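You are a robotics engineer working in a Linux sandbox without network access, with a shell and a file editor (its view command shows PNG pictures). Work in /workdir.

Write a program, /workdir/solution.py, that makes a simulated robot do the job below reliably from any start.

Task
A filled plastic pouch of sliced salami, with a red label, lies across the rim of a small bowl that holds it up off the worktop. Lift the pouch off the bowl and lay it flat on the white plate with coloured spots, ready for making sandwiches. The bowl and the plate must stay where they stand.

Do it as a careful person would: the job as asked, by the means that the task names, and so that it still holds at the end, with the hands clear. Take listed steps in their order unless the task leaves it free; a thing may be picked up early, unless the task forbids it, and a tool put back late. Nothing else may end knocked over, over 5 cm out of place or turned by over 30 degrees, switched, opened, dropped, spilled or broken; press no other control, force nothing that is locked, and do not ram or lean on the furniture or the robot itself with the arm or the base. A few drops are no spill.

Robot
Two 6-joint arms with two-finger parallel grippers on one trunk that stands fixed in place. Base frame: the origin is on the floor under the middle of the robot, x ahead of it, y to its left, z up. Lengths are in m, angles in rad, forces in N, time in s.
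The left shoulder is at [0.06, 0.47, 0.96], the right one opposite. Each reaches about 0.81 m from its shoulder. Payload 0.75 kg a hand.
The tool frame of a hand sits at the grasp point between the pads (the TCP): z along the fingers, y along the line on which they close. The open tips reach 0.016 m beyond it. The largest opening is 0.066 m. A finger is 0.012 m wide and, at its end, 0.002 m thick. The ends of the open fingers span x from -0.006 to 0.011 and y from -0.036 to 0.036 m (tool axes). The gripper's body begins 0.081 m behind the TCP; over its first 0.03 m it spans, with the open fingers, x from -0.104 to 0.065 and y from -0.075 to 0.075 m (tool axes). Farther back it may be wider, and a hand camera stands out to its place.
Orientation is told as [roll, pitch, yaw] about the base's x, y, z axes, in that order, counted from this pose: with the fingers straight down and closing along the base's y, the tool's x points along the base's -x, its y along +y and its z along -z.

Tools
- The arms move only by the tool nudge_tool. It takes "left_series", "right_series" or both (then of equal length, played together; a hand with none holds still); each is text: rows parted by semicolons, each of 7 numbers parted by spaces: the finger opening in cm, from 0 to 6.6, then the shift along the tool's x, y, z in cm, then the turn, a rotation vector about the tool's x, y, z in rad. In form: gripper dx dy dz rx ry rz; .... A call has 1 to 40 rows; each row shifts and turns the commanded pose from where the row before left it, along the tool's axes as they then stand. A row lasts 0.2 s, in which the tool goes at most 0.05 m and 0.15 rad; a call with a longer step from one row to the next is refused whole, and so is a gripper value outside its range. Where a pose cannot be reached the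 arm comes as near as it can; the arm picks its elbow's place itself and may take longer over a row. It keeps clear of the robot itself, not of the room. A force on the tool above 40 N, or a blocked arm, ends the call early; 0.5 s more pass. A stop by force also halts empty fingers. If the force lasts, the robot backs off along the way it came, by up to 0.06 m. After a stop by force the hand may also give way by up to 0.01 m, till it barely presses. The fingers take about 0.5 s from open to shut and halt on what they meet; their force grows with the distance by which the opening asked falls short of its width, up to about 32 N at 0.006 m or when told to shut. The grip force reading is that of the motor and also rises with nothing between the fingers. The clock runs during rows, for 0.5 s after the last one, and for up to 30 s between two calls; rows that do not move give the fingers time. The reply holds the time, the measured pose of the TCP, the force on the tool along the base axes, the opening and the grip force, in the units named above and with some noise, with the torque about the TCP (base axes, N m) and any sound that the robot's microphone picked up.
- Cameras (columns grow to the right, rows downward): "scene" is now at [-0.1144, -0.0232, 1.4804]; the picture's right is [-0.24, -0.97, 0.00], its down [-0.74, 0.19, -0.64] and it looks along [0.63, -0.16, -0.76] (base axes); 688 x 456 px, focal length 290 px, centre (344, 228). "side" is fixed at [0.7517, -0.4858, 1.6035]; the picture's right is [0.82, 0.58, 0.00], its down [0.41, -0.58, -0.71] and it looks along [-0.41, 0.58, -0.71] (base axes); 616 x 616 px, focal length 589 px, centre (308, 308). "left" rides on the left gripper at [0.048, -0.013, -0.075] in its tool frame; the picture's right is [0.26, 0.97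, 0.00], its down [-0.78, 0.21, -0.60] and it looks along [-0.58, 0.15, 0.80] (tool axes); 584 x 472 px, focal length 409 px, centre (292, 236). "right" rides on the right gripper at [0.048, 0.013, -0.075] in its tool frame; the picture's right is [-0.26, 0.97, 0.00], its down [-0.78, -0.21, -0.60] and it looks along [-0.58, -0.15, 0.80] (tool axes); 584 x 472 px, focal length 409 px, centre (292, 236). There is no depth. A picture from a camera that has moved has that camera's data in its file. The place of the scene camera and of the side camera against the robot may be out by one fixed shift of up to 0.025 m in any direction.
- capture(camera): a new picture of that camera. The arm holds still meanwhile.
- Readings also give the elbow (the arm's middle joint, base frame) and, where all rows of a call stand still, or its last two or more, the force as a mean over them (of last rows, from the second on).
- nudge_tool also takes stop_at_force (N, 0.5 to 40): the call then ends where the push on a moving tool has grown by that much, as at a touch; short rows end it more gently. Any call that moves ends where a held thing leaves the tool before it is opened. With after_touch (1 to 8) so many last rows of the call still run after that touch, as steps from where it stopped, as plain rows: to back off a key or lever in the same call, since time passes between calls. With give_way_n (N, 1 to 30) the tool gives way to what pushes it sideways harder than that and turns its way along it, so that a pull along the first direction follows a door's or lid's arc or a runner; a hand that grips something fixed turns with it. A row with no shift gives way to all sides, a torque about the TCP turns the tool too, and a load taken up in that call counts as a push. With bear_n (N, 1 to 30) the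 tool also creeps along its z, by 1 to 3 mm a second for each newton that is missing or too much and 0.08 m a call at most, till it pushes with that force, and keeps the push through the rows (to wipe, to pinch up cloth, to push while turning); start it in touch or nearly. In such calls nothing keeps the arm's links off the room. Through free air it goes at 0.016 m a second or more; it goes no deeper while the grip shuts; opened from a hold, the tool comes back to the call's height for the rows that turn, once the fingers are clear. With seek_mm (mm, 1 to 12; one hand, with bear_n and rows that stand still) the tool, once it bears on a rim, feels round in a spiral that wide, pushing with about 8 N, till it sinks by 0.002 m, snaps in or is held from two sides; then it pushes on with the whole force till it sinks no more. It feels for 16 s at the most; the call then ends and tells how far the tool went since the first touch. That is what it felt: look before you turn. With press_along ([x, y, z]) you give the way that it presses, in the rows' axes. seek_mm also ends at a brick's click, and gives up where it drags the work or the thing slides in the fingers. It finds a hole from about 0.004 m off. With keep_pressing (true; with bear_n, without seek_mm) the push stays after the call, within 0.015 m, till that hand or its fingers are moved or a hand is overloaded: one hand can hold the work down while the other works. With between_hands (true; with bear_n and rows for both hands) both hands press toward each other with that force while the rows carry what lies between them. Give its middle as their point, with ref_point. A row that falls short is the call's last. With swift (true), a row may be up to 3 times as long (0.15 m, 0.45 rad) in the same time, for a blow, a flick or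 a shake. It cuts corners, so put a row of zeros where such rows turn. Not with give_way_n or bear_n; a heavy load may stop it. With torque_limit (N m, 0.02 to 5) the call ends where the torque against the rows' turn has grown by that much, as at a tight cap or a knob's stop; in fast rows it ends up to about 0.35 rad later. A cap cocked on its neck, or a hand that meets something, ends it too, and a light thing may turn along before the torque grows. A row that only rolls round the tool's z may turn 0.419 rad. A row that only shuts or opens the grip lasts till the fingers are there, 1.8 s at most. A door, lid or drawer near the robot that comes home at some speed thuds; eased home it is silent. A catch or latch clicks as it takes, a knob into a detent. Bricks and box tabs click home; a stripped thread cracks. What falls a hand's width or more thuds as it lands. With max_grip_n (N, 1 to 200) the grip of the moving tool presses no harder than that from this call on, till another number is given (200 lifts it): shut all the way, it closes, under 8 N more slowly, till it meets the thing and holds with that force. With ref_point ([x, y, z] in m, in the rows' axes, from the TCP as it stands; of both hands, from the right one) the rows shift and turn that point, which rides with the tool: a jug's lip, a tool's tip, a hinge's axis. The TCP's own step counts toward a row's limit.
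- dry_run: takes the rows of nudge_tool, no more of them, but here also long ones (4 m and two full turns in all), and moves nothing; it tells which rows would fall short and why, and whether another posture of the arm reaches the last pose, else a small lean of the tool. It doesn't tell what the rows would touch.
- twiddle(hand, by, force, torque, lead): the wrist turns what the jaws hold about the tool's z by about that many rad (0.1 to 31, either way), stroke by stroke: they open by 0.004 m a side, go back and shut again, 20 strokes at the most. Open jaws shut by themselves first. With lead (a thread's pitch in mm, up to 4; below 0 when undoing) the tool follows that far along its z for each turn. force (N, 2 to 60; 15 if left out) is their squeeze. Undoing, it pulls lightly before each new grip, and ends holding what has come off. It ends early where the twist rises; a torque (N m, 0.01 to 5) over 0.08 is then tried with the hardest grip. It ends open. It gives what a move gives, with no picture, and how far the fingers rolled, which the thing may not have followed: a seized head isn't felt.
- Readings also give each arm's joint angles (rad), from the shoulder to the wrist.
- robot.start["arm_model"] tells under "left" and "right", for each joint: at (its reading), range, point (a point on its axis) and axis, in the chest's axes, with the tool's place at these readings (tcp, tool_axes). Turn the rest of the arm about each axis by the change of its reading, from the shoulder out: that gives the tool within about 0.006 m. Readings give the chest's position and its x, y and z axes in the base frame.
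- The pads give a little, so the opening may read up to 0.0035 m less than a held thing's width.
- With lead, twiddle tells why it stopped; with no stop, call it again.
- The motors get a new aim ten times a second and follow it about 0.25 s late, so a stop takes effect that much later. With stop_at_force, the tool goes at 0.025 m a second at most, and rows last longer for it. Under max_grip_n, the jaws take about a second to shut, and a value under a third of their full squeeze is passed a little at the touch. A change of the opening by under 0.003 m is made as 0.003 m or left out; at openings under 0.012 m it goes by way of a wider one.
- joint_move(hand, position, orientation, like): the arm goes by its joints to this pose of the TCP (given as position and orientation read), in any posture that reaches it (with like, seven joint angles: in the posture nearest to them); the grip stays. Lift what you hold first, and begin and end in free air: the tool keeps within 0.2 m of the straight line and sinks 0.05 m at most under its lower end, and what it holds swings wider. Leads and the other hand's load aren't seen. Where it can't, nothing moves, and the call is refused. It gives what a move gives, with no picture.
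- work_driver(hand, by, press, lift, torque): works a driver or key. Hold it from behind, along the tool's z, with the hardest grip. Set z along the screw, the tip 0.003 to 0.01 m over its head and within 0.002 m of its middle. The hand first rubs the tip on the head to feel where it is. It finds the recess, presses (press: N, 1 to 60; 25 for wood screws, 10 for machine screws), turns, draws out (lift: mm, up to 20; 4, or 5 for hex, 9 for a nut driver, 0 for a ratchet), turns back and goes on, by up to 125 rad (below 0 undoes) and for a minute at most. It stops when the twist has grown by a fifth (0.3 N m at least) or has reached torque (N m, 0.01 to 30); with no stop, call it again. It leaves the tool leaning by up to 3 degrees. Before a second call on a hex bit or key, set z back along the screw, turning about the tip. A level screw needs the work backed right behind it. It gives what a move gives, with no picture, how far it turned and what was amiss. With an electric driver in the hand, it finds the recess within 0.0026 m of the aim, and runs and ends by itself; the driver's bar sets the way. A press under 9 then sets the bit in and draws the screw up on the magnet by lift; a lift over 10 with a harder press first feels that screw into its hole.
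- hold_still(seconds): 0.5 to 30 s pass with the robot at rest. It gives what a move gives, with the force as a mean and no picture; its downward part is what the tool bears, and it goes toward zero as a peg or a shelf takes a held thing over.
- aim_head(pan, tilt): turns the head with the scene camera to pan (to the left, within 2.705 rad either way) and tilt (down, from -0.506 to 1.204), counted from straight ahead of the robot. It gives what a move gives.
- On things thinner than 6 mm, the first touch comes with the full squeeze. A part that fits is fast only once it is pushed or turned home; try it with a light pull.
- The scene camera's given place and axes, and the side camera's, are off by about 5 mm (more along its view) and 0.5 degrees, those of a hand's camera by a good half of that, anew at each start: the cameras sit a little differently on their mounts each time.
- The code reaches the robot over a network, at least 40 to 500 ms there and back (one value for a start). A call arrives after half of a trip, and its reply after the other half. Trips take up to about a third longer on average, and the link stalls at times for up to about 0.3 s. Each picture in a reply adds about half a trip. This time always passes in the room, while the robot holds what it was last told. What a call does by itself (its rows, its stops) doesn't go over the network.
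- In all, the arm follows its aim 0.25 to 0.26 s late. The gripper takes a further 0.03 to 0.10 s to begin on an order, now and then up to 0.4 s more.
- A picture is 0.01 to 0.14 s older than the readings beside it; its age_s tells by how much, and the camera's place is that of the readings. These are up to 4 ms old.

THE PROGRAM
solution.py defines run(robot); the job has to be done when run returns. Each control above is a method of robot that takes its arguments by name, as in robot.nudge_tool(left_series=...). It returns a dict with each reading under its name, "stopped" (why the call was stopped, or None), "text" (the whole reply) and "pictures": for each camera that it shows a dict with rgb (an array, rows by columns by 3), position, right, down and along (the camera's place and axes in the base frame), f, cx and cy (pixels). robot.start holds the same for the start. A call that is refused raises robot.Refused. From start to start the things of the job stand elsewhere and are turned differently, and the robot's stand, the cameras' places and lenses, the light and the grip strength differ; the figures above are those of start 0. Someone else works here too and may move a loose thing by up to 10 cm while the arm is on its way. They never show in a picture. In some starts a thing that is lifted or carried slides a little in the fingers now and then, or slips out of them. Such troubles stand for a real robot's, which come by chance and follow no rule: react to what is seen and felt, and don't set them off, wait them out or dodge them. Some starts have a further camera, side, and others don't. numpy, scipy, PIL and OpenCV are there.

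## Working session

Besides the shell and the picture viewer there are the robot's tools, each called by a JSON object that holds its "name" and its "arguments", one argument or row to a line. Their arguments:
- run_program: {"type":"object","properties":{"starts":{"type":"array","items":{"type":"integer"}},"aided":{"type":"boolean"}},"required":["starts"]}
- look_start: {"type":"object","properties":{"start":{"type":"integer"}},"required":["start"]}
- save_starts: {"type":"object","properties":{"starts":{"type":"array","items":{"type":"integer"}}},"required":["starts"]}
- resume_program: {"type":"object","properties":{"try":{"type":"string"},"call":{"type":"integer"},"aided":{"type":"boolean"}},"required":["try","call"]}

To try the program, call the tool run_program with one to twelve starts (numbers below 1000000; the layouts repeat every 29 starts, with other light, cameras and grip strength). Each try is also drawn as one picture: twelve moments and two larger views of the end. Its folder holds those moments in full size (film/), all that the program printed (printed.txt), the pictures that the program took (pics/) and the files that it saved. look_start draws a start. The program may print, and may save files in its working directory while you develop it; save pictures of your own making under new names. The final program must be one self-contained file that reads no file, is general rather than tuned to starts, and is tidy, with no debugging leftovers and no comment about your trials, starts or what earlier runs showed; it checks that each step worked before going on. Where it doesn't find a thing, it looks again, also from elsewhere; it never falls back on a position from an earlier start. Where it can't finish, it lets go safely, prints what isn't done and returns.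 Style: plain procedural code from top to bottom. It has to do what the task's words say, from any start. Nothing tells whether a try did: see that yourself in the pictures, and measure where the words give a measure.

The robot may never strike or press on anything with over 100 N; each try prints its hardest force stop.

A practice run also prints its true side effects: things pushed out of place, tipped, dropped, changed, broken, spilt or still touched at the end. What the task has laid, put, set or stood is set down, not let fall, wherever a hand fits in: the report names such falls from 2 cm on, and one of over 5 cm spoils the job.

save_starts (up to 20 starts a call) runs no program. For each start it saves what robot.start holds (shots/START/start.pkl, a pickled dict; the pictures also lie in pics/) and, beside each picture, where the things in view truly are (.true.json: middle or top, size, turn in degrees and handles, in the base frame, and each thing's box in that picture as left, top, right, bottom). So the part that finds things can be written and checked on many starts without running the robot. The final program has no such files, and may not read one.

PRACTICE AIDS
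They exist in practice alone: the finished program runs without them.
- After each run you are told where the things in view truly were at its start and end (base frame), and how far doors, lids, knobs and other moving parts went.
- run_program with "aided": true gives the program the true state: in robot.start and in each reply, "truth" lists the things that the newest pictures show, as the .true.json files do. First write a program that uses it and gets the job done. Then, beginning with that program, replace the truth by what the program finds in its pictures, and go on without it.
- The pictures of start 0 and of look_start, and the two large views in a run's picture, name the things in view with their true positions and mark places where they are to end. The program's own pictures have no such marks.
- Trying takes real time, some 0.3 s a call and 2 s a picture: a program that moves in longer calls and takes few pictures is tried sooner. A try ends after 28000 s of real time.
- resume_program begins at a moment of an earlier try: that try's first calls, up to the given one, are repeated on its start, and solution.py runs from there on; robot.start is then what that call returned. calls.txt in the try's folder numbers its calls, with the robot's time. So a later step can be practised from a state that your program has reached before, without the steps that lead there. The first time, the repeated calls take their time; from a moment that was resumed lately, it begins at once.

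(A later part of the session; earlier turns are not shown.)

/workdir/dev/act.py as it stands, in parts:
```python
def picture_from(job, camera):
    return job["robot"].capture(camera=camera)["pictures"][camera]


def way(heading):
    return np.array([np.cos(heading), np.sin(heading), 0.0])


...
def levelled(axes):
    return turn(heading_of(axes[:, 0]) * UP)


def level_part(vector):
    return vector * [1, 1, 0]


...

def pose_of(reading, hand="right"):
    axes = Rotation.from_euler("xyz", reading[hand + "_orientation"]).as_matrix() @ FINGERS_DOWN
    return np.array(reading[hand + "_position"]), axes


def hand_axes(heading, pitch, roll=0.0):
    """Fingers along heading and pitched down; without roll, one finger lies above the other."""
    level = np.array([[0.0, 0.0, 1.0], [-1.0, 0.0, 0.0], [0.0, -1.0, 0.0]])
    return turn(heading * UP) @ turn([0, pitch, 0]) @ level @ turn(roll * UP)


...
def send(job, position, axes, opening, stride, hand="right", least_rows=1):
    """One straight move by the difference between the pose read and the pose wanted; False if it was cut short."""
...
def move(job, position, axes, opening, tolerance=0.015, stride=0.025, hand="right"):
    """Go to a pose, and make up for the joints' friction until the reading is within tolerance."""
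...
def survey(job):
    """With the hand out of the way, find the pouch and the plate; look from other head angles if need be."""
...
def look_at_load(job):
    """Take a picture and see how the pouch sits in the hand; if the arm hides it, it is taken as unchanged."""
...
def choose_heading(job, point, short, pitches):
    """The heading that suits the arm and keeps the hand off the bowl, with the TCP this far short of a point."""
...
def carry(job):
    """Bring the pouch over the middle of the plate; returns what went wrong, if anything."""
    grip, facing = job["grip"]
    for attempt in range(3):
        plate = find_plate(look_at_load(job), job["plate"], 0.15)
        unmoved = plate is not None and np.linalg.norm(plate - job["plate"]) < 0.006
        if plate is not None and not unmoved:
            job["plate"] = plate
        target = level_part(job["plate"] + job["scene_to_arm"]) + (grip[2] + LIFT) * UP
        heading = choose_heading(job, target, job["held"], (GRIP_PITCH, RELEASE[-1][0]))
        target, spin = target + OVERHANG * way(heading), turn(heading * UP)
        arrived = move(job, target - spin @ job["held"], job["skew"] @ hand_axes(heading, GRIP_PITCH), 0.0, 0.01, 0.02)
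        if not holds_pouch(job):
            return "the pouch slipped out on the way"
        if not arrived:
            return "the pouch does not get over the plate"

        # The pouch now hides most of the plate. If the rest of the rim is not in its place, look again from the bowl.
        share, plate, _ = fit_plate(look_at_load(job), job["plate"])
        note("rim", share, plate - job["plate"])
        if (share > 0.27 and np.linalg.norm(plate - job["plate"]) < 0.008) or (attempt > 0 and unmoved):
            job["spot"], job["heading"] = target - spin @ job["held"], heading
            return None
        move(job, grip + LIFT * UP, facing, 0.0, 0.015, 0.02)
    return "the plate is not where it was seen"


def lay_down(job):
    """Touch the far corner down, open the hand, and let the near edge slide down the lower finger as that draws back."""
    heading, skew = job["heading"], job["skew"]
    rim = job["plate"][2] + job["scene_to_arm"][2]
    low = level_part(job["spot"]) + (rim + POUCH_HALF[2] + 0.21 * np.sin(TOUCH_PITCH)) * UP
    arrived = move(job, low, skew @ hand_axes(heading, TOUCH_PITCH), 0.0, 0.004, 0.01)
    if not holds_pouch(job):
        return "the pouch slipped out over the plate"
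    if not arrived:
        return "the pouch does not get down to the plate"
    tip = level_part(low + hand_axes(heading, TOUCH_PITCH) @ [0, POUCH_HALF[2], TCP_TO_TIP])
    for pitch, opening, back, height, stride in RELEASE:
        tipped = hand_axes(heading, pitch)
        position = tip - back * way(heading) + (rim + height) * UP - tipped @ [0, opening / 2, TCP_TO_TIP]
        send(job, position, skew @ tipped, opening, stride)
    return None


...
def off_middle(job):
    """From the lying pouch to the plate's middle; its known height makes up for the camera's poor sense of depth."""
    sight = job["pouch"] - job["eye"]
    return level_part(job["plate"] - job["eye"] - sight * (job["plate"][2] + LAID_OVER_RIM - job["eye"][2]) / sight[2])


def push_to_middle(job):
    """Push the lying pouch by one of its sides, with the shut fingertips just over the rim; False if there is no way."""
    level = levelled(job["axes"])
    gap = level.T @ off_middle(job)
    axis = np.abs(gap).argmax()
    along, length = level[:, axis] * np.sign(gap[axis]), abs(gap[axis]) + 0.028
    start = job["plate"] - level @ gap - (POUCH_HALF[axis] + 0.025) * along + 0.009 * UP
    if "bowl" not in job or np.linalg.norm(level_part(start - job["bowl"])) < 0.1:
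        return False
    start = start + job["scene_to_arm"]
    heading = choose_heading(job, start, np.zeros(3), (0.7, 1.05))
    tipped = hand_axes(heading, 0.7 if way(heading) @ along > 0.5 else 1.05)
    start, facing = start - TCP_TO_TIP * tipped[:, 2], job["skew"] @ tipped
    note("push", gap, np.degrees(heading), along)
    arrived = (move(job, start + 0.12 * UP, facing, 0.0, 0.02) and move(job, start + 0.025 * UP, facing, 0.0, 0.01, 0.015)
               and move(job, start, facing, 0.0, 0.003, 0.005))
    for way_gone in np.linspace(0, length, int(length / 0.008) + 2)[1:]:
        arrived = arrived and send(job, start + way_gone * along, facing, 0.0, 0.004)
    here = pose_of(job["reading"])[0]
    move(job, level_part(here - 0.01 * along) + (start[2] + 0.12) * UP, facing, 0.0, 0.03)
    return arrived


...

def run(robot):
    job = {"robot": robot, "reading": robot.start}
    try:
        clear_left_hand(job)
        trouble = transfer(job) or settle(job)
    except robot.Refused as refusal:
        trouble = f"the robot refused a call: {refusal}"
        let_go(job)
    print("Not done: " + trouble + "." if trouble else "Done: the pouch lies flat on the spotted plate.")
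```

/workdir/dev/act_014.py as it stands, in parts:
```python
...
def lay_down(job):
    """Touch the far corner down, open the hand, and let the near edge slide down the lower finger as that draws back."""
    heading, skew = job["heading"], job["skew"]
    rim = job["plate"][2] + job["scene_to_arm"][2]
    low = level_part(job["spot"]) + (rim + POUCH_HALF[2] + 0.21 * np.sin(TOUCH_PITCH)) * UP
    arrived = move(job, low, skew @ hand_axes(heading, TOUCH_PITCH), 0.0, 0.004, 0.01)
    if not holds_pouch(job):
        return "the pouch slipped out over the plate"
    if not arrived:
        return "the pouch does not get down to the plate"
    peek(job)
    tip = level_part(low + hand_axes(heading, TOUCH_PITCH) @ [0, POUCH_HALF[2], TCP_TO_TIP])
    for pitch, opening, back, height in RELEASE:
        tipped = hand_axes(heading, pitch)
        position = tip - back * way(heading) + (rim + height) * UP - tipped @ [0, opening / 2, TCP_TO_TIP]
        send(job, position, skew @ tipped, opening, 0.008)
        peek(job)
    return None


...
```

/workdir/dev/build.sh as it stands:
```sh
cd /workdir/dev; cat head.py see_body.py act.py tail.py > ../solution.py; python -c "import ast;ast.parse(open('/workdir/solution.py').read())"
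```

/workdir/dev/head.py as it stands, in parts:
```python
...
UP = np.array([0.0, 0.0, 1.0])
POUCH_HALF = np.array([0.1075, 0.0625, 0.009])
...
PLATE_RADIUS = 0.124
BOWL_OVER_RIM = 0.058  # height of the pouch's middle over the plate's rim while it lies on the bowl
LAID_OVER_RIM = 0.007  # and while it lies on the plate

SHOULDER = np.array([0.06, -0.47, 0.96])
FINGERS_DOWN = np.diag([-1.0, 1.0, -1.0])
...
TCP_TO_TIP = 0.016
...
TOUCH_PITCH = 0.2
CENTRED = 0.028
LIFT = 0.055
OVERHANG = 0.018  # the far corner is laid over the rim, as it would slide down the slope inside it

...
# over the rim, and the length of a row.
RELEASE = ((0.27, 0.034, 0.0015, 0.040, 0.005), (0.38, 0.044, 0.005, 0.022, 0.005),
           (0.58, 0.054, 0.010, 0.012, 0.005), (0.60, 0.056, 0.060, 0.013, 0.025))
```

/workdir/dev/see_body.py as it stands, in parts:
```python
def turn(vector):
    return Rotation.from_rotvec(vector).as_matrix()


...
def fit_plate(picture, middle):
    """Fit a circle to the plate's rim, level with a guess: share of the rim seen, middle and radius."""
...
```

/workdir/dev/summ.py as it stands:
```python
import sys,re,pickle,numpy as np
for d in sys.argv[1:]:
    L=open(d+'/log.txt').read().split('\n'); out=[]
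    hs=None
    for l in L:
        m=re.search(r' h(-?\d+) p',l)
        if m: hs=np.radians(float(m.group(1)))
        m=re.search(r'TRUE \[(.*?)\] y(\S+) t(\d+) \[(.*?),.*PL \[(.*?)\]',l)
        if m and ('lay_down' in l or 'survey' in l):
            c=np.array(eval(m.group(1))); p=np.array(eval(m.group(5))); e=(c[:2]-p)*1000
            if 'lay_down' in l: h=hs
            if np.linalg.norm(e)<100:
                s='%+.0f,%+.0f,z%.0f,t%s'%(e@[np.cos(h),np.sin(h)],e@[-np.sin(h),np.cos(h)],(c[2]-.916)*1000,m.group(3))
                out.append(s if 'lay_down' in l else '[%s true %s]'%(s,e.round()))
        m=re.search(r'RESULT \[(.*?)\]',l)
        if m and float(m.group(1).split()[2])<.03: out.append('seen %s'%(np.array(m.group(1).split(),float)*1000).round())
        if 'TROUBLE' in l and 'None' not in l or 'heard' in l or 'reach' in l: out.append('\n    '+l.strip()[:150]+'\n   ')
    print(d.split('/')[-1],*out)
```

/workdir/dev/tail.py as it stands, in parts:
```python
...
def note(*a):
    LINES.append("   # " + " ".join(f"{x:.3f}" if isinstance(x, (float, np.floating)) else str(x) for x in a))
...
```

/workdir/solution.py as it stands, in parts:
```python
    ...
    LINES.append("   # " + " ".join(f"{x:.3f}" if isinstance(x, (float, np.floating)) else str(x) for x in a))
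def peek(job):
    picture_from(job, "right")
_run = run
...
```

```bash
cd /workdir/runs; for s in 100033 100025 100023 100030; do echo == $s; grep -E "RESULT|TROUBLE|# push|# plate|# rim|offset|reach" 018_start$s/log.txt | cut -c1-140; done; grep -E "push_to|survey.*TRUE" 018_start100025/log.txt | cut -c1-120; grep -E "pick_up|set_jaws" 018_start100033/log.txt | cut -c1-120
```

```text
== 100033
   # plate 0.392 0.975 [ 0.45  -0.309  0.918] 0.126
   # offset [-0.001  0.013 -0.005] [-5.664 -6.24   3.836]
   # plate 0.249 0.617 [ 0.45  -0.309  0.918] 0.126
   # rim 0.292 [ 0.01  -0.004  0.   ]
   # plate 0.254 0.617 [ 0.45  -0.309  0.918] 0.126
   # rim 0.475 [ 0.001 -0.     0.   ]
   # TROUBLE None
   # plate 0.327 0.808 [ 0.45  -0.309  0.918] 0.126
   # RESULT [-0.044  0.027  0.004] 2.522 [ 0.047 -0.028 -0.   ]
   # push [0.05  0.023 0.   ] -20.054 [ 0.565 -0.825  0.   ]
   # plate 0.348 0.808 [ 0.459 -0.328  0.918] 0.126
   # RESULT [-0.013  0.018 -0.004] 3.084 [ 0.024 -0.024 -0.   ]
   # push [0.034 0.001 0.   ] -25.783 [ 0.684 -0.73   0.   ]
   # plate 0.368 0.833 [ 0.476 -0.343  0.918] 0.126
   # RESULT [-0.016  0.017 -0.003] 3.418 [ 0.026 -0.023 -0.   ]
== 100025
   # plate 0.395 1.000 [ 0.425 -0.401  0.907] 0.127
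   # offset [ 0.007  0.003 -0.003] [ 1.749  1.027 -1.429]
   # plate 0.293 0.742 [ 0.425 -0.401  0.907] 0.127
   # rim 0.333 [-0. -0.  0.]
   # TROUBLE None
   # plate 0.320 0.825 [ 0.425 -0.4    0.907] 0.127
   # RESULT [ 0.016 -0.035  0.003] 4.958 [-0.013  0.033 -0.   ]
   # push [-0.035 -0.     0.   ] -74.485 [-0.358  0.934 -0.   ]
   # plate 0.311 0.817 [ 0.417 -0.362  0.907] 0.127
   # RESULT [ 0.012 -0.034  0.004] 4.444 [-0.009  0.032 -0.   ]
   # push [-0.033  0.001  0.   ] -74.485 [-0.308  0.951 -0.   ]
   # plate 0.289 0.783 [ 0.405 -0.322  0.907] 0.127
   # RESULT [ 0.012 -0.034  0.004] 4.407 [-0.009  0.032 -0.   ]
== 100023
   # plate 0.406 0.967 [ 0.531 -0.21   0.91 ] 0.127
   # offset [-0.021 -0.007 -0.007] [ 1.101  2.113 -2.247]
   # plate 0.408 0.975 [ 0.531 -0.21   0.91 ] 0.127
   # rim 0.425 [-0.002 -0.     0.   ]
   # TROUBLE None
   # plate 0.312 0.792 [ 0.531 -0.21   0.91 ] 0.127
   # RESULT [ 0.023 -0.018  0.011] 4.098 [-0.028  0.019 -0.   ]
   # push [-0.033 -0.004  0.   ] -25.783 [-0.759  0.651 -0.   ]
   # plate 0.236 0.900 [ 0.531 -0.21   0.91 ] 0.128
   # RESULT [-0.004  0.003  0.014] 1.990 [-0.004 -0.001 -0.   ]
== 100030
   # plate 0.415 0.975 [ 0.492 -0.2    0.908] 0.126
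   # offset [-0.001  0.003  0.008] [-2.198 -2.35   3.069]
   # plate 0.419 0.983 [ 0.492 -0.2    0.908] 0.126
   # rim 0.542 [-0.  0.  0.]
   # TROUBLE None
   # plate 0.332 0.817 [ 0.492 -0.2    0.908] 0.126
   # RESULT [ 0.024 -0.014  0.007] 3.638 [-0.025  0.015 -0.   ]
   # push [-0.028 -0.004  0.   ] -25.783 [-0.772  0.636 -0.   ]
   # plate 0.318 0.850 [ 0.491 -0.2    0.908] 0.126
   # RESULT [-0.011  0.015  0.012] 1.695 [ 0.006 -0.014 -0.   ]
32 nudge  push_to_middle:511<settle:525 t60.2 [ 0.493 -0.538  1.044] h-76 p62.2 w0.0 Fz-5.8 
33 nudge  push_to_middle:511<settle:525 t62.3 [ 0.493 -0.545  0.956] h-77 p62.6 w0.0 Fz5.7 
34 nudge  push_to_middle:512<settle:525 t64.2 [ 0.491 -0.547  0.926] h-77 p62.2 w0.0 Fz6.2 
35 nudge  push_to_middle:514<settle:525 t65.5 [ 0.488 -0.541  0.924] h-77 p61.9 w0.0 Fz2.6 
36 nudge  push_to_middle:514<settle:525 t66.8 [ 0.485 -0.534  0.921] h-79 p61.8 w0.0 Fz0.4 
37 nudge  push_to_middle:514<settle:525 t68.3 [ 0.48  -0.524  0.922] h-79 p62.1 w0.0 Fz-0.5 
38 nudge  push_to_middle:514<settle:525 t69.7 [ 0.48  -0.516  0.926] h-77 p62.3 w0.0 Fz-4.0 
39 nudge  push_to_middle:514<settle:525 t70.8 [ 0.476 -0.509  0.928] h-77 p62.2 w0.0 Fz-1.5 
40 nudge  push_to_middle:514<settle:525 t71.9 [ 0.474 -0.503  0.929] h-76 p62.1 w0.0 Fz-1.4 
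41 nudge  push_to_middle:514<settle:525 t73.2 [ 0.471 -0.496  0.929] h-77 p61.7 w0.0 Fz-1.2 
42 nudge  push_to_middle:514<settle:525 t74.5 [ 0.469 -0.488  0.929] h-77 p61.8 w0.0 Fz1.5 
43 nudge  push_to_middle:516<settle:525 t76.2 [ 0.469 -0.492  1.035] h-79 p62.6 w0.0 Fz-8.1 
46 nudge  push_to_middle:511<settle:525 t86.8 [ 0.47  -0.501  1.045] h-76 p62.5 w0.0 Fz-5.5 
47 nudge  push_to_middle:511<settle:525 t89.0 [ 0.474 -0.508  0.957] h-76 p62.6 w0.0 Fz6.1 
48 nudge  push_to_middle:512<settle:525 t90.9 [ 0.472 -0.51   0.926] h-77 p62.1 w0.0 Fz6.3 
49 nudge  push_to_middle:514<settle:525 t92.2 [ 0.471 -0.502  0.926] h-77 p62.0 w0.0 Fz4.6 
50 nudge  push_to_middle:514<settle:525 t93.5 [ 0.467 -0.495  0.923] h-78 p62.1 w0.0 Fz2.3 
51 nudge  push_to_middle:514<settle:525 t94.8 [ 0.464 -0.49   0.924] h-79 p61.7 w0.0 Fz0.5 
52 nudge  push_to_middle:514<settle:525 t96.1 [ 0.462 -0.48   0.925] h-78 p62.0 w0.0 Fz-0.3 
53 nudge  push_to_middle:514<settle:525 t97.4 [ 0.46  -0.472  0.926] h-77 p62.4 w0.0 Fz-1.0 
54 nudge  push_to_middle:514<settle:525 t98.6 [ 0.456 -0.464  0.927] h-77 p62.3 w0.0 Fz-0.8 
55 nudge  push_to_middle:514<settle:525 t99.7 [ 0.456 -0.46   0.927] h-77 p62.1 w0.0 Fz-3.3 
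56 nudge  push_to_middle:514<settle:525 t101.0 [ 0.453 -0.451  0.928] h-77 p61.9 w0.0 Fz-3.0 
57 nudge  push_to_middle:516<settle:525 t102.7 [ 0.454 -0.456  1.04 ] h-78 p62.2 w0.0 Fz-9.0 
3 nudge  look_with_hand:344<pick_up:357 t9.4 [0.342 0.001 1.081] h24 p6.7 w65.9 Fz-0.8 
4 captu right look_with_hand:346<pick_up:357
5 nudge  look_with_hand:344<pick_up:358 t11.5 [0.386 0.043 1.046] h24 p7.1 w65.9 Fz0.4 
6 captu right look_with_hand:346<pick_up:358
7 nudge  pick_up:372<transfer:478 t15.4 [0.345 0.045 1.033] h27 p0.7 w65.9 Fz1.0 
8 nudge  pick_up:373<transfer:478 t16.9 [0.343 0.042 0.99 ] h27 p-0.4 w65.9 Fz5.1 
9 nudge  pick_up:373<transfer:478 t17.7 [0.343 0.043 0.977] h27 p-0.1 w65.9 Fz5.3 
10 captu scene pick_up:375<transfer:478
11 nudge  pick_up:378<transfer:478 t20.0 [0.373 0.053 0.973] h27 p0.7 w65.9 Fz3.6 
12 nudge  pick_up:378<transfer:478 t20.9 [0.376 0.057 0.979] h27 p0.4 w65.9 Fz3.1 
13 nudge  pick_up:378<transfer:478 t22.1 [0.404 0.067 0.978] h27 p0.4 w65.9 Fz4.2 
14 nudge  set_jaws:296<pick_up:380<trans t24.0 [0.405 0.068 0.978] h27 p0.1 w30.2 Fz2.9 
15 nudge  set_jaws:296<pick_up:381<trans t25.8 [0.405 0.069 0.978] h28 p-0.0 w17.5 Fz4.1 
16 nudge  pick_up:387<transfer:478 t27.4 [0.406 0.068 1.004] h27 p2.5 w17.3 Fz-9.7 
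17 nudge  pick_up:387<transfer:478 t28.4 [0.403 0.069 1.032] h27 p0.4 w17.3 Fz-9.1 
```

View /workdir/runs/018_start100025/film.png

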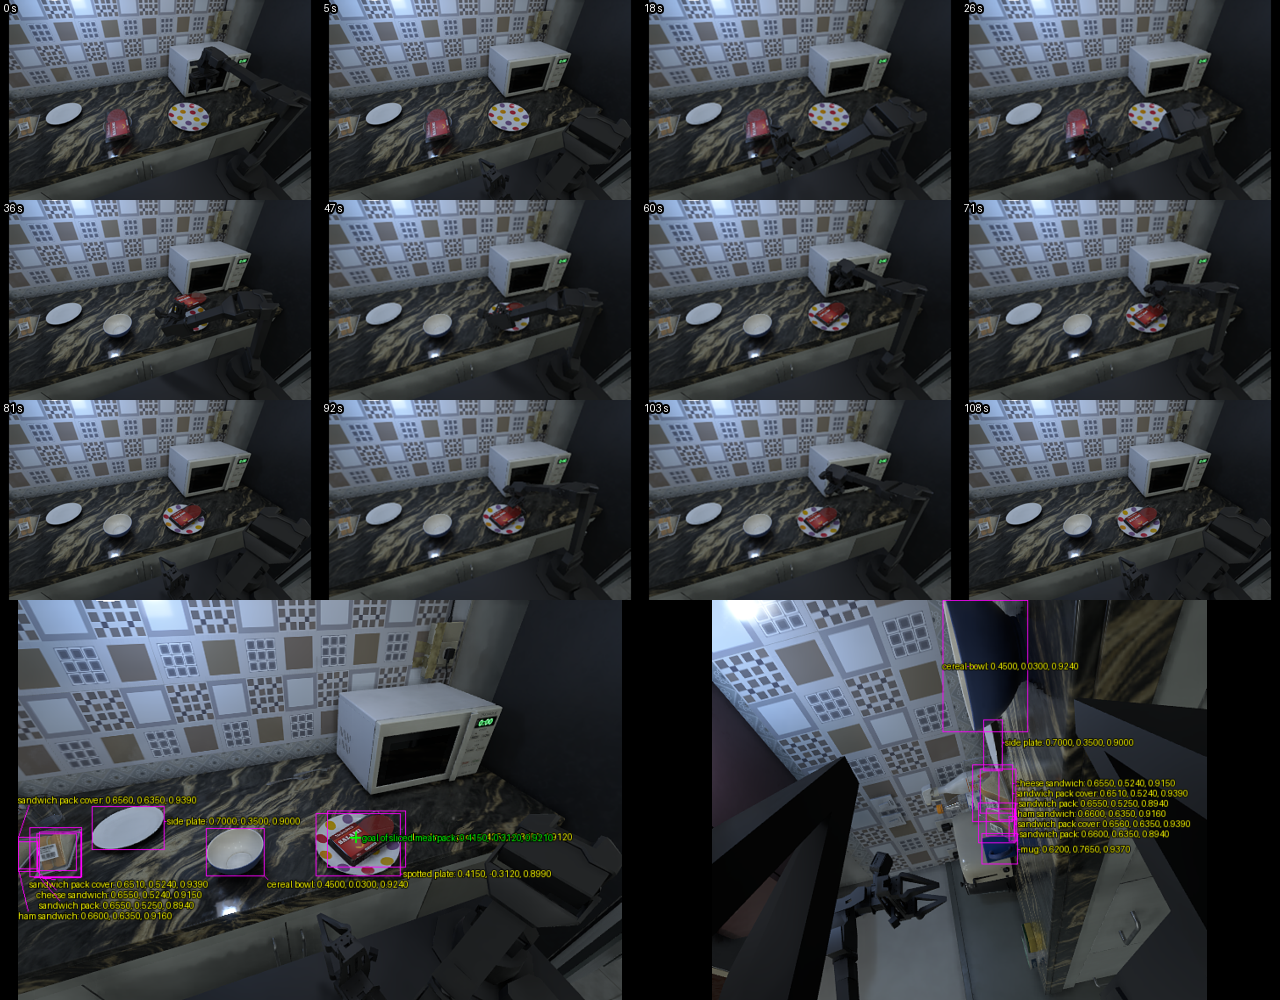

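```bash
cd /workdir/dev; python3 - <<'E'
h=open('head.py').read()
i=h.index('RELEASE =')
h=h[:i]+'''RELEASE = ((0.27, 0.034, 0.0015, 0.040, 0.008), (0.38, 0.044, 0.005, 0.022, 0.008), (0.6, 0.060, 0.012, 0.014, 0.008),
           (0.88, 0.066, 0.021, 0.012, 0.008), (0.88, 0.066, 0.05, 0.014, 0.008))
'''
h=h.replace("CENTRED = 0.028","CENTRED = 0.07").replace("OVERHANG = 0.018","OVERHANG = 0.004")
open('head.py','w').write(h)
a=open('act.py').read()
a=a.replace("    tip = level_part(low","    peek(job)\n    tip = level_part(low").replace("skew @ tipped, opening, stride)\n","skew @ tipped, opening, stride)\n        peek(job)\n")
open('act.py','w').write(a)
E
sh build.sh; python3 -c "import ast;ast.parse(open('../solution.py').read())"
```

```text
(no output)
```

{"name": "run_program", "arguments": {
  "starts": [100033,100025,100023,100037,100026,77],
  "aided": true
}}

```text
start 100033: the program ran to its end; ended at 55 s after 38 calls; force stops 0; side effects: none; picture: runs/019_start100033/film.png
truly, at the start (base frame, m): sliced meat pack middle [0.5, 0.08, 0.967], turned 0.0 degrees; spotted plate middle [0.462, -0.321, 0.899], turned 177.0 degrees; sandwich pack cover middle [0.706, 0.685, 0.939], turned -96.0 degrees; sandwich pack cover middle [0.701, 0.574, 0.939], turned -82.0 degrees; ham sandwich middle [0.71, 0.685, 0.916]; cheese sandwich middle [0.705, 0.574, 0.915]; mug middle [0.67, 0.815, 0.937], turned -140.0 degrees; sandwich pack middle [0.71, 0.685, 0.894], turned -96.0 degrees; sandwich pack middle [0.705, 0.575, 0.894], turned -82.0 degrees; microwave door middle [0.675, -0.602, 1.043], turned to 0.0 degrees (shut 0.0, open 98.0)
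truly, at the end (base frame, m): sliced meat pack middle [0.43, -0.305, 0.915], turned -54.0 degrees; spotted plate middle [0.462, -0.321, 0.899], turned 177.0 degrees; sandwich pack cover middle [0.706, 0.685, 0.939], turned -96.0 degrees; sandwich pack cover middle [0.701, 0.574, 0.939], turned -82.0 degrees; ham sandwich middle [0.71, 0.685, 0.916]; cheese sandwich middle [0.705, 0.574, 0.915]; mug middle [0.67, 0.815, 0.937], turned -140.0 degrees; sandwich pack middle [0.71, 0.685, 0.894], turned -96.0 degrees; sandwich pack middle [0.705, 0.575, 0.894], turned -82.0 degrees; cereal bowl middle [0.503, 0.081, 0.924], turned -89.0 degrees
truly, parts that move: microwave door turns from 0 (shut) to 98 (open) degrees: 0 at the start, 0 to 0 on the way, 0 at the end
Done: the pouch lies flat on the spotted plate.

start 100025: the program ran to its end; ended at 59 s after 39 calls; force stops 0; side effects: none; picture: runs/019_start100025/film.png
truly, at the start (base frame, m): sliced meat pack middle [0.45, 0.03, 0.967], turned 0.0 degrees; spotted plate middle [0.435, -0.389, 0.899], turned 161.0 degrees; sandwich pack cover middle [0.651, 0.524, 0.939], turned -82.0 degrees; cheese sandwich middle [0.655, 0.524, 0.915]; microwave door middle [0.625, -0.652, 1.043], turned to 0.0 degrees (shut 0.0, open 98.0); sandwich pack middle [0.655, 0.525, 0.894], turned -82.0 degrees; sandwich pack cover middle [0.656, 0.635, 0.939], turned -96.0 degrees; ham sandwich middle [0.66, 0.635, 0.916]; sandwich pack middle [0.66, 0.635, 0.894], turned -96.0 degrees; side plate middle [0.7, 0.35, 0.9], turned -90.0 degrees; mug middle [0.62, 0.765, 0.937], turned -140.0 degrees
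truly, at the end (base frame, m): sliced meat pack middle [0.446, -0.417, 0.913], turned -69.0 degrees; spotted plate middle [0.435, -0.389, 0.899], turned 161.0 degrees; sandwich pack cover middle [0.651, 0.524, 0.939], turned -82.0 degrees; cheese sandwich middle [0.655, 0.524, 0.915]; sandwich pack middle [0.655, 0.525, 0.894], turned -82.0 degrees; cereal bowl middle [0.45, 0.03, 0.924], turned -90.0 degrees; sandwich pack cover middle [0.656, 0.635, 0.939], turned -96.0 degrees; ham sandwich middle [0.66, 0.635, 0.916]; sandwich pack middle [0.66, 0.635, 0.894], turned -96.0 degrees; side plate middle [0.7, 0.35, 0.9], turned -90.0 degrees; mug middle [0.62, 0.765, 0.937], turned -140.0 degrees
truly, parts that move: microwave door turns from 0 (shut) to 98 (open) degrees: 0 at the start, 0 to 0 on the way, 0 at the end
Done: the pouch lies flat on the spotted plate.

start 100023: the program ran to its end; ended at 65 s after 41 calls; force stops 0; side effects: none; picture: runs/019_start100023/film.png
truly, at the start (base frame, m): sliced meat pack middle [0.4, 0.08, 0.967], turned 0.0 degrees; spotted plate middle [0.505, -0.208, 0.899], turned -152.0 degrees; cereal bowl middle [0.4, 0.08, 0.924], turned -90.0 degrees
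truly, at the end (base frame, m): sliced meat pack middle [0.526, -0.225, 0.914], turned -39.0 degrees; spotted plate middle [0.505, -0.208, 0.899], turned -152.0 degrees; sandwich pack cover middle [0.601, 0.574, 0.939], turned -82.0 degrees; sandwich pack cover middle [0.606, 0.685, 0.939], turned -96.0 degrees; cheese sandwich middle [0.605, 0.574, 0.915]; ham sandwich middle [0.61, 0.685, 0.916]; sandwich pack middle [0.605, 0.575, 0.894], turned -82.0 degrees; cereal bowl middle [0.4, 0.08, 0.924], turned -90.0 degrees; sandwich pack middle [0.61, 0.685, 0.894], turned -96.0 degrees; mug middle [0.57, 0.815, 0.937], turned -140.0 degrees; side plate middle [0.65, 0.4, 0.9], turned -90.0 degrees; lid middle [0.75, 0.78, 1.1], turned -90.0 degrees; still water bottle middle [0.75, 0.78, 0.996], turned -90.0 degrees; tumbler middle [0.77, 0.66, 0.936], turned -90.0 degrees
Done: the pouch lies flat on the spotted plate.

start 100037: the program ran to its end; ended at 49 s after 39 calls; force stops 0; side effects: none; picture: runs/019_start100037/film.png
truly, at the start (base frame, m): sliced meat pack middle [0.5, 0.13, 0.967], turned 0.0 degrees; spotted plate middle [0.507, -0.122, 0.899], turned 68.0 degrees; cereal bowl middle [0.5, 0.13, 0.924], turned -90.0 degrees; sandwich pack cover middle [0.706, 0.735, 0.939], turned -96.0 degrees; mug middle [0.67, 0.865, 0.937], turned -140.0 degrees; sandwich pack cover middle [0.701, 0.624, 0.939], turned -82.0 degrees; ham sandwich middle [0.71, 0.735, 0.916]; cheese sandwich middle [0.704, 0.625, 0.915]; sandwich pack middle [0.71, 0.735, 0.894], turned -96.0 degrees; sandwich pack middle [0.705, 0.625, 0.894], turned -82.0 degrees
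truly, at the end (base frame, m): sliced meat pack middle [0.478, -0.115, 0.915], turned -36.0 degrees; spotted plate middle [0.507, -0.122, 0.899], turned 68.0 degrees; sandwich pack cover middle [0.706, 0.735, 0.939], turned -96.0 degrees; mug middle [0.67, 0.865, 0.937], turned -140.0 degrees; sandwich pack cover middle [0.701, 0.624, 0.939], turned -82.0 degrees; ham sandwich middle [0.71, 0.735, 0.916]; cheese sandwich middle [0.704, 0.625, 0.915]; sandwich pack middle [0.71, 0.735, 0.894], turned -96.0 degrees; cereal bowl middle [0.5, 0.13, 0.924], turned -90.0 degrees; sandwich pack middle [0.705, 0.625, 0.894], turned -82.0 degrees
Done: the pouch lies flat on the spotted plate.

start 100026: the program ran to its end; ended at 57 s after 37 calls; force stops 0; side effects: none; picture: runs/019_start100026/film.png
truly, at the start (base frame, m): sliced meat pack middle [0.45, 0.08, 0.967], turned 0.0 degrees; spotted plate middle [0.522, -0.19, 0.899], turned 151.0 degrees; sandwich pack cover middle [0.656, 0.685, 0.939], turned -96.0 degrees; mug middle [0.62, 0.815, 0.937], turned -140.0 degrees; ham sandwich middle [0.66, 0.685, 0.916]; sandwich pack cover middle [0.651, 0.574, 0.939], turned -82.0 degrees; sandwich pack middle [0.66, 0.685, 0.894], turned -96.0 degrees; cheese sandwich middle [0.655, 0.574, 0.915]; sandwich pack middle [0.655, 0.575, 0.894], turned -82.0 degrees; cereal bowl middle [0.45, 0.08, 0.924], turned -90.0 degrees; top drawer middle [0.497, 0.73, 0.643], slid to 0.0 (shut 0.0, open 0.38)
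truly, at the end (base frame, m): sliced meat pack middle [0.494, -0.181, 0.915], turned -42.0 degrees; spotted plate middle [0.522, -0.19, 0.899], turned 151.0 degrees; sandwich pack cover middle [0.656, 0.685, 0.939], turned -96.0 degrees; mug middle [0.62, 0.815, 0.937], turned -140.0 degrees; ham sandwich middle [0.66, 0.685, 0.916]; sandwich pack cover middle [0.651, 0.574, 0.939], turned -82.0 degrees; sandwich pack middle [0.66, 0.685, 0.894], turned -96.0 degrees; cheese sandwich middle [0.655, 0.574, 0.915]; sandwich pack middle [0.655, 0.575, 0.894], turned -82.0 degrees; cereal bowl middle [0.45, 0.08, 0.924], turned -90.0 degrees; toaster browning dial middle [0.632, 0.99, 0.928], turned to 100.0 degrees (shut 0.0, open 250.0); top drawer middle [0.497, 0.73, 0.643], slid to 0.0 (shut 0.0, open 0.38)
truly, parts that move: top drawer slides from 0 (shut) to 380 (open) mm: 0 at the start, 0 to 0 on the way, 0 at the end; toaster browning dial turns from 0 (shut) to 250 (open) degrees: 100 at the start, 100 to 100 on the way, 100 at the end
Done: the pouch lies flat on the spotted plate.

start 77: the program ran to its end; ended at 63 s after 40 calls; force stops 0; side effects: none; picture: runs/019_start77/film.png
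truly, at the start (base frame, m): sliced meat pack middle [0.45, 0.08, 0.967], turned 0.0 degrees; spotted plate middle [0.573, -0.201, 0.899], turned 88.0 degrees; sandwich pack cover middle [0.656, 0.685, 0.939], turned -96.0 degrees; mug middle [0.62, 0.815, 0.937], turned -140.0 degrees; ham sandwich middle [0.66, 0.685, 0.916]; cereal bowl middle [0.45, 0.08, 0.924], turned -90.0 degrees; sandwich pack cover middle [0.651, 0.574, 0.939], turned -82.0 degrees; sandwich pack middle [0.66, 0.685, 0.894], turned -96.0 degrees; cheese sandwich middle [0.655, 0.574, 0.915]; sandwich pack middle [0.655, 0.575, 0.894], turned -82.0 degrees; toaster browning dial middle [0.632, 0.99, 0.928], turned to 100.0 degrees (shut 0.0, open 250.0); top drawer middle [0.497, 0.73, 0.643], slid to 0.0 (shut 0.0, open 0.38)
truly, at the end (base frame, m): sliced meat pack middle [0.589, -0.222, 0.915], turned -34.0 degrees; spotted plate middle [0.573, -0.201, 0.899], turned 88.0 degrees; sandwich pack cover middle [0.656, 0.685, 0.939], turned -96.0 degrees; mug middle [0.62, 0.815, 0.937], turned -140.0 degrees; ham sandwich middle [0.66, 0.685, 0.916]; sandwich pack cover middle [0.651, 0.574, 0.939], turned -82.0 degrees; sandwich pack middle [0.66, 0.685, 0.894], turned -96.0 degrees; cheese sandwich middle [0.655, 0.574, 0.915]; sandwich pack middle [0.655, 0.575, 0.894], turned -82.0 degrees; cereal bowl middle [0.45, 0.08, 0.924], turned -90.0 degrees; toaster browning dial middle [0.632, 0.99, 0.928], turned to 100.0 degrees (shut 0.0, open 250.0); top drawer middle [0.497, 0.73, 0.643], slid to 0.0 (shut 0.0, open 0.38)
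truly, parts that move: toaster browning dial turns from 0 (shut) to 250 (open) degrees: 100 at the start, 100 to 100 on the way, 100 at the end; top drawer slides from 0 (shut) to 380 (open) mm: 0 at the start, 0 to 0 on the way, 0 at the end
Done: the pouch lies flat on the spotted plate.
```

```bash
cd /workdir/dev; python3 summ.py ../runs/019_*
```

```text
019_start100023 +4,+1,z26,t11 +5,-1,z16,t7 +5,+1,z16,t7 +19,-6,z10,t5 +26,-8,z-2,t3 +26,-8,z-2,t3 [+26,-8,z-2,t3 true [ 21. -17.]] seen [ 18. -16.  11.]
019_start100025 +7,+1,z22,t10 +6,-0,z17,t8 +6,-0,z16,t7 +18,-3,z10,t5 +29,-10,z-3,t3 +28,-10,z-3,t3 [+28,-10,z-3,t3 true [ 11. -28.]] seen [ 13. -30.   5.]
019_start100026 -6,-2,z21,t11 -9,-0,z14,t8 -11,+1,z15,t9 -11,+1,z15,t12 -11,+2,z18,t18 -21,-1,z11,t9 [-29,-1,z-1,t2 true [-28.   9.]] seen [-27.   9.   9.]
019_start100033 -2,-5,z26,t7 -4,-5,z15,t8 -9,-2,z12,t7 -13,-1,z10,t7 -15,+3,z13,t14 -25,-2,z5,t7 [-36,-2,z-1,t2 true [-32.  16.]] seen [-26.  12.   3.]
019_start100037 -5,-2,z24,t11 -8,-1,z15,t8 -12,+1,z15,t9 -15,+3,z14,t13 -17,+5,z14,t15 -29,+4,z-1,t2 [-29,+4,z-1,t2 true [-29.   7.]] seen [-25.   6.   6.]
019_start77 +2,+1,z27,t10 -2,-1,z15,t8 -2,-1,z18,t9 -4,-2,z16,t9 +3,-15,z13,t6 +23,-13,z-1,t2 [+23,-13,z-1,t2 true [ 16. -21.]] seen [ 15. -22.   9.]
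```

```bash
cd /workdir/dev; python3 - <<'E'
h=open('head.py').read()
i=h.index('OVERHANG =')
h=h[:i]+'''OVERHANG = 0.015  # the far corner is laid over the rim, as it would slide down the slope inside it

# Steps of the release: the hand's pitch, its opening, how far the lower fingertip is drawn back, its height over the rim.
RELEASE = ((0.27, 0.034, 0.0015, 0.040), (0.38, 0.044, 0.005, 0.022), (0.5, 0.056, 0.012, 0.014),
           (0.72, 0.062, 0.026, 0.012), (0.85, 0.066, 0.055, 0.016))
'''
h=h.replace("CENTRED = 0.07\n","").replace("LAID_OVER_RIM = 0.007  # and while it lies on the plate\n","LAID_OVER_RIM = 0.007  # and while it lies on the plate\nWELL_ON_PLATE = 0.045  # farthest that it may lie from the plate's middle\n")
open('head.py','w').write(h)
a=open('act.py').read()
a=a.replace("for pitch, opening, back, height, stride in RELEASE:","for pitch, opening, back, height in RELEASE:").replace("skew @ tipped, opening, stride)","skew @ tipped, opening, 0.008)")
i=a.index('def push_to_middle(job):'); j=a.index('def run(robot):')
a=a[:i]+'''def push_to_middle(job, height):
    """Push the lying pouch by a side, with the shut fingertips this high over the rim; False if that had to be given up."""
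    level = levelled(job["axes"])
    gap = level.T @ off_middle(job)
    axis = np.abs(gap).argmax()
    along, length = level[:, axis] * np.sign(gap[axis]), abs(gap[axis]) + 0.02
    start = job["plate"] - level @ gap - (POUCH_HALF[axis] + 0.025) * along + height * UP
    if np.linalg.norm(level_part(start - job["bowl"])) < 0.1:
        return False
    start = start + job["scene_to_arm"]
    heading = choose_heading(job, start, np.zeros(3), (0.7, 1.05))
    tipped = hand_axes(heading, 0.7 if way(heading) @ along > 0.5 else 1.05)
    start, facing = start - TCP_TO_TIP * tipped[:, 2], job["skew"] @ tipped
    note("push", gap, np.degrees(heading), along)
    going = (move(job, start + 0.12 * UP, facing, 0.0, 0.02) and move(job, start + 0.025 * UP, facing, 0.0, 0.01, 0.015)
             and move(job, start, facing, 0.0, 0.003, 0.005))
    gone = 0.0
    while going and gone < length:
        gone += 0.007
        going = send(job, start + gone * along, facing, 0.0, 0.004) and plate_stands(job, picture_from(job, "scene"))
    here = pose_of(job["reading"])[0]
    move(job, level_part(here - 0.01 * along) + (start[2] + 0.12) * UP, facing, 0.0, 0.03)
    return going


def settle(job):
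    """See that the pouch lies flat and well on the plate; returns what is not done, if anything.

    A pouch that sticks out is pushed in, high up at first, since a finger that meets the rim takes the plate along.
    """
    stand = job["plate"]
    for height in (0.018, 0.013, 0.008):
        if "bowl" not in job or not WELL_ON_PLATE < np.linalg.norm(off_middle(job)) < PLATE_RADIUS:
            break
        pushed = push_to_middle(job, height)
        if not survey(job):
            return "the pouch is not to be seen on the plate"
        note("RESULT", job["pouch"] - job["plate"], np.degrees(np.arccos(job["axes"][2, 2])), off_middle(job))
        if not pushed:
            break
    miss = np.linalg.norm(off_middle(job))
    if miss > WELL_ON_PLATE:
        return f"the pouch lies {miss:.2f} m from the middle of the plate"
    if job["axes"][2, 2] < np.cos(0.2):
        return "the pouch does not lie flat"
    if np.linalg.norm(job["plate"] - stand) > 0.02:
        return "the plate has been pushed from its place"
    return None


'''+a[j:]
a=a.replace('''def pose_of(reading''','''def plate_stands(job, picture):
    """Whether as much as shows of the plate's rim is still in its place."""
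    share, middle, _ = fit_plate(picture, job["plate"])
    note("rim", share, middle - job["plate"])
    return share > 0.27 and np.linalg.norm(middle - job["plate"]) < 0.006


def pose_of(reading''')
a=a.replace('''        share, plate, _ = fit_plate(look_at_load(job), job["plate"])
        note("rim", share, plate - job["plate"])
        if (share > 0.27 and np.linalg.norm(plate - job["plate"]) < 0.008) or (attempt > 0 and unmoved):
''','''        if plate_stands(job, look_at_load(job)) or (attempt > 0 and unmoved):
''')
open('act.py','w').write(a)
E
cat > inject.py <<'E'


_lay_down = lay_down
def lay_down(job):
    k = int(round(abs(job["robot"].start["right_position"][1]) * 1e4)) % 4
    job["spot"] = job["spot"] + turn(job["heading"] * UP) @ [[-0.05, 0.01, 0], [0.04, -0.02, 0], [0, 0.06, 0], [-0.02, -0.055, 0]][k]
    note("TROUBLE inject", k)
    return _lay_down(job)
E
cat head.py see_body.py act.py inject.py tail.py > ../solution.py; python3 -c "import ast;ast.parse(open('../solution.py').read())"
```

```text
(no output)
```

{"name": "run_program", "arguments": {
  "starts": [100033,100025,100023,100037,100026,100021],
  "aided": true
}}

```text
start 100033: the program ran to its end; ended at 78 s after 61 calls; force stops 0; side effects: none; picture: runs/020_start100033/film.png
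truly, at the start (base frame, m): sliced meat pack middle [0.5, 0.08, 0.967], turned 0.0 degrees; spotted plate middle [0.462, -0.321, 0.899], turned 177.0 degrees; sandwich pack cover middle [0.706, 0.685, 0.939], turned -96.0 degrees; sandwich pack cover middle [0.701, 0.574, 0.939], turned -82.0 degrees; ham sandwich middle [0.71, 0.685, 0.916]; cheese sandwich middle [0.705, 0.574, 0.915]; mug middle [0.67, 0.815, 0.937], turned -140.0 degrees; sandwich pack middle [0.71, 0.685, 0.894], turned -96.0 degrees; sandwich pack middle [0.705, 0.575, 0.894], turned -82.0 degrees; microwave door middle [0.675, -0.602, 1.043], turned to 0.0 degrees (shut 0.0, open 98.0)
truly, at the end (base frame, m): sliced meat pack middle [0.437, -0.297, 0.912], turned -51.0 degrees; spotted plate middle [0.466, -0.324, 0.899], turned 179.0 degrees; sandwich pack cover middle [0.706, 0.685, 0.939], turned -96.0 degrees; sandwich pack cover middle [0.701, 0.574, 0.939], turned -82.0 degrees; ham sandwich middle [0.71, 0.685, 0.916]; cheese sandwich middle [0.705, 0.574, 0.915]; mug middle [0.67, 0.815, 0.937], turned -140.0 degrees; sandwich pack middle [0.71, 0.685, 0.894], turned -96.0 degrees; sandwich pack middle [0.705, 0.575, 0.894], turned -82.0 degrees; cereal bowl middle [0.502, 0.08, 0.924], turned -89.0 degrees
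truly, parts that move: microwave door turns from 0 (shut) to 98 (open) degrees: 0 at the start, 0 to 0 on the way, 0 at the end
Done: the pouch lies flat on the spotted plate.

start 100025: the program ran to its end; ended at 93 s after 70 calls; force stops 0; side effects: none; picture: runs/020_start100025/film.png
truly, at the start (base frame, m): sliced meat pack middle [0.45, 0.03, 0.967], turned 0.0 degrees; spotted plate middle [0.435, -0.389, 0.899], turned 161.0 degrees; sandwich pack cover middle [0.651, 0.524, 0.939], turned -82.0 degrees; cheese sandwich middle [0.655, 0.524, 0.915]; microwave door middle [0.625, -0.652, 1.043], turned to 0.0 degrees (shut 0.0, open 98.0); sandwich pack middle [0.655, 0.525, 0.894], turned -82.0 degrees; sandwich pack cover middle [0.656, 0.635, 0.939], turned -96.0 degrees; ham sandwich middle [0.66, 0.635, 0.916]; sandwich pack middle [0.66, 0.635, 0.894], turned -96.0 degrees; side plate middle [0.7, 0.35, 0.9], turned -90.0 degrees; mug middle [0.62, 0.765, 0.937], turned -140.0 degrees
truly, at the end (base frame, m): sliced meat pack middle [0.433, -0.391, 0.918], turned -76.0 degrees; spotted plate middle [0.435, -0.389, 0.899], turned 161.0 degrees; sandwich pack cover middle [0.651, 0.524, 0.939], turned -82.0 degrees; cheese sandwich middle [0.655, 0.524, 0.915]; sandwich pack middle [0.655, 0.525, 0.894], turned -82.0 degrees; cereal bowl middle [0.45, 0.03, 0.924], turned -90.0 degrees; sandwich pack cover middle [0.656, 0.635, 0.939], turned -96.0 degrees; ham sandwich middle [0.66, 0.635, 0.916]; sandwich pack middle [0.66, 0.635, 0.894], turned -96.0 degrees; side plate middle [0.7, 0.35, 0.9], turned -90.0 degrees; mug middle [0.62, 0.765, 0.937], turned -140.0 degrees
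truly, parts that move: microwave door turns from 0 (shut) to 98 (open) degrees: 0 at the start, 0 to 0 on the way, 0 at the end
Done: the pouch lies flat on the spotted plate.

start 100023: the program ran to its end; ended at 102 s after 71 calls; force stops 0; side effects: none; picture: runs/020_start100023/film.png
truly, at the start (base frame, m): sliced meat pack middle [0.4, 0.08, 0.967], turned 0.0 degrees; spotted plate middle [0.505, -0.208, 0.899], turned -152.0 degrees; cereal bowl middle [0.4, 0.08, 0.924], turned -90.0 degrees
truly, at the end (base frame, m): sliced meat pack middle [0.519, -0.229, 0.912], turned -39.0 degrees; spotted plate middle [0.493, -0.199, 0.899], turned -153.0 degrees; sandwich pack cover middle [0.601, 0.574, 0.939], turned -82.0 degrees; sandwich pack cover middle [0.606, 0.685, 0.939], turned -96.0 degrees; cheese sandwich middle [0.605, 0.574, 0.915]; ham sandwich middle [0.61, 0.685, 0.916]; sandwich pack middle [0.605, 0.575, 0.894], turned -82.0 degrees; cereal bowl middle [0.4, 0.08, 0.924], turned -90.0 degrees; sandwich pack middle [0.61, 0.685, 0.894], turned -96.0 degrees; mug middle [0.57, 0.815, 0.937], turned -140.0 degrees; side plate middle [0.65, 0.4, 0.9], turned -90.0 degrees; lid middle [0.75, 0.78, 1.1], turned -90.0 degrees; still water bottle middle [0.75, 0.78, 0.996], turned -90.0 degrees; tumbler middle [0.77, 0.66, 0.936], turned -90.0 degrees
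truly, parts that move: microwave door turns from 0 (shut) to 98 (open) degrees: 0 at the start, 0 to 0 on the way, 0 at the end
Done: the pouch lies flat on the spotted plate.

start 100037: the program ran to its end; ended at 102 s after 100 calls; force stops 0; side effects: none; picture: runs/020_start100037/film.png
truly, at the start (base frame, m): sliced meat pack middle [0.5, 0.13, 0.967], turned 0.0 degrees; spotted plate middle [0.507, -0.122, 0.899], turned 68.0 degrees; cereal bowl middle [0.5, 0.13, 0.924], turned -90.0 degrees; sandwich pack cover middle [0.706, 0.735, 0.939], turned -96.0 degrees; mug middle [0.67, 0.865, 0.937], turned -140.0 degrees; sandwich pack cover middle [0.701, 0.624, 0.939], turned -82.0 degrees; ham sandwich middle [0.71, 0.735, 0.916]; cheese sandwich middle [0.704, 0.625, 0.915]; sandwich pack middle [0.71, 0.735, 0.894], turned -96.0 degrees; sandwich pack middle [0.705, 0.625, 0.894], turned -82.0 degrees
truly, at the end (base frame, m): sliced meat pack middle [0.476, -0.154, 0.917], turned -33.0 degrees; spotted plate middle [0.507, -0.122, 0.899], turned 68.0 degrees; sandwich pack cover middle [0.706, 0.735, 0.939], turned -96.0 degrees; mug middle [0.67, 0.865, 0.937], turned -140.0 degrees; sandwich pack cover middle [0.701, 0.624, 0.939], turned -82.0 degrees; ham sandwich middle [0.71, 0.735, 0.916]; cheese sandwich middle [0.704, 0.625, 0.915]; sandwich pack middle [0.71, 0.735, 0.894], turned -96.0 degrees; cereal bowl middle [0.5, 0.13, 0.924], turned -90.0 degrees; sandwich pack middle [0.705, 0.625, 0.894], turned -82.0 degrees
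truly, parts that move: microwave door turns from 0 (shut) to 98 (open) degrees: 0 at the start, 0 to 0 on the way, 0 at the end
Done: the pouch lies flat on the spotted plate.

start 100026: the program ran to its end; ended at 68 s after 41 calls; force stops 0; side effects: none; picture: runs/020_start100026/film.png
truly, at the start (base frame, m): sliced meat pack middle [0.45, 0.08, 0.967], turned 0.0 degrees; spotted plate middle [0.522, -0.19, 0.899], turned 151.0 degrees; sandwich pack cover middle [0.656, 0.685, 0.939], turned -96.0 degrees; mug middle [0.62, 0.815, 0.937], turned -140.0 degrees; ham sandwich middle [0.66, 0.685, 0.916]; sandwich pack cover middle [0.651, 0.574, 0.939], turned -82.0 degrees; sandwich pack middle [0.66, 0.685, 0.894], turned -96.0 degrees; cheese sandwich middle [0.655, 0.574, 0.915]; sandwich pack middle [0.655, 0.575, 0.894], turned -82.0 degrees; cereal bowl middle [0.45, 0.08, 0.924], turned -90.0 degrees; top drawer middle [0.497, 0.73, 0.643], slid to 0.0 (shut 0.0, open 0.38)
truly, at the end (base frame, m): sliced meat pack middle [0.555, -0.138, 0.918], turned -40.0 degrees; spotted plate middle [0.522, -0.19, 0.899], turned 151.0 degrees; sandwich pack cover middle [0.656, 0.685, 0.939], turned -96.0 degrees; mug middle [0.62, 0.815, 0.937], turned -140.0 degrees; ham sandwich middle [0.66, 0.685, 0.916]; sandwich pack cover middle [0.651, 0.574, 0.939], turned -82.0 degrees; sandwich pack middle [0.66, 0.685, 0.894], turned -96.0 degrees; cheese sandwich middle [0.655, 0.574, 0.915]; sandwich pack middle [0.655, 0.575, 0.894], turned -82.0 degrees; cereal bowl middle [0.45, 0.08, 0.924], turned -90.0 degrees; toaster browning dial middle [0.632, 0.99, 0.928], turned to 100.0 degrees (shut 0.0, open 250.0); top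 drawer middle [0.497, 0.73, 0.643], slid to 0.0 (shut 0.0, open 0.38)
truly, parts that move: top drawer slides from 0 (shut) to 380 (open) mm: 0 at the start, 0 to 0 on the way, 0 at the end; toaster browning dial turns from 0 (shut) to 250 (open) degrees: 100 at the start, 100 to 100 on the way, 100 at the end
Not done: the pouch lies 0.06 m from the middle of the plate.

start 100021: the program ran to its end; ended at 107 s after 96 calls; force stops 0; side effects: none; picture: runs/020_start100021/film.png
truly, at the start (base frame, m): sliced meat pack middle [0.5, 0.13, 0.967], turned 0.0 degrees; spotted plate middle [0.495, -0.118, 0.899], turned -89.0 degrees; cereal bowl middle [0.5, 0.13, 0.924], turned -90.0 degrees; sandwich pack cover middle [0.706, 0.735, 0.939], turned -96.0 degrees; mug middle [0.67, 0.865, 0.937], turned -140.0 degrees; ham sandwich middle [0.71, 0.735, 0.916]; sandwich pack cover middle [0.701, 0.624, 0.939], turned -82.0 degrees; cheese sandwich middle [0.704, 0.625, 0.915]; sandwich pack middle [0.71, 0.735, 0.894], turned -96.0 degrees; sandwich pack middle [0.705, 0.625, 0.894], turned -82.0 degrees
truly, at the end (base frame, m): sliced meat pack middle [0.486, -0.129, 0.917], turned -39.0 degrees; spotted plate middle [0.495, -0.118, 0.899], turned -89.0 degrees; sandwich pack cover middle [0.706, 0.735, 0.939], turned -96.0 degrees; mug middle [0.67, 0.865, 0.937], turned -140.0 degrees; ham sandwich middle [0.71, 0.735, 0.916]; sandwich pack cover middle [0.701, 0.624, 0.939], turned -82.0 degrees; cheese sandwich middle [0.704, 0.625, 0.915]; sandwich pack middle [0.71, 0.735, 0.894], turned -96.0 degrees; sandwich pack middle [0.705, 0.625, 0.894], turned -82.0 degrees; cereal bowl middle [0.5, 0.13, 0.924],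 turned -90.0 degrees
truly, parts that move: microwave door turns from 0 (shut) to 98 (open) degrees: 0 at the start, 0 to 0 on the way, 0 at the end
Done: the pouch lies flat on the spotted plate.
```

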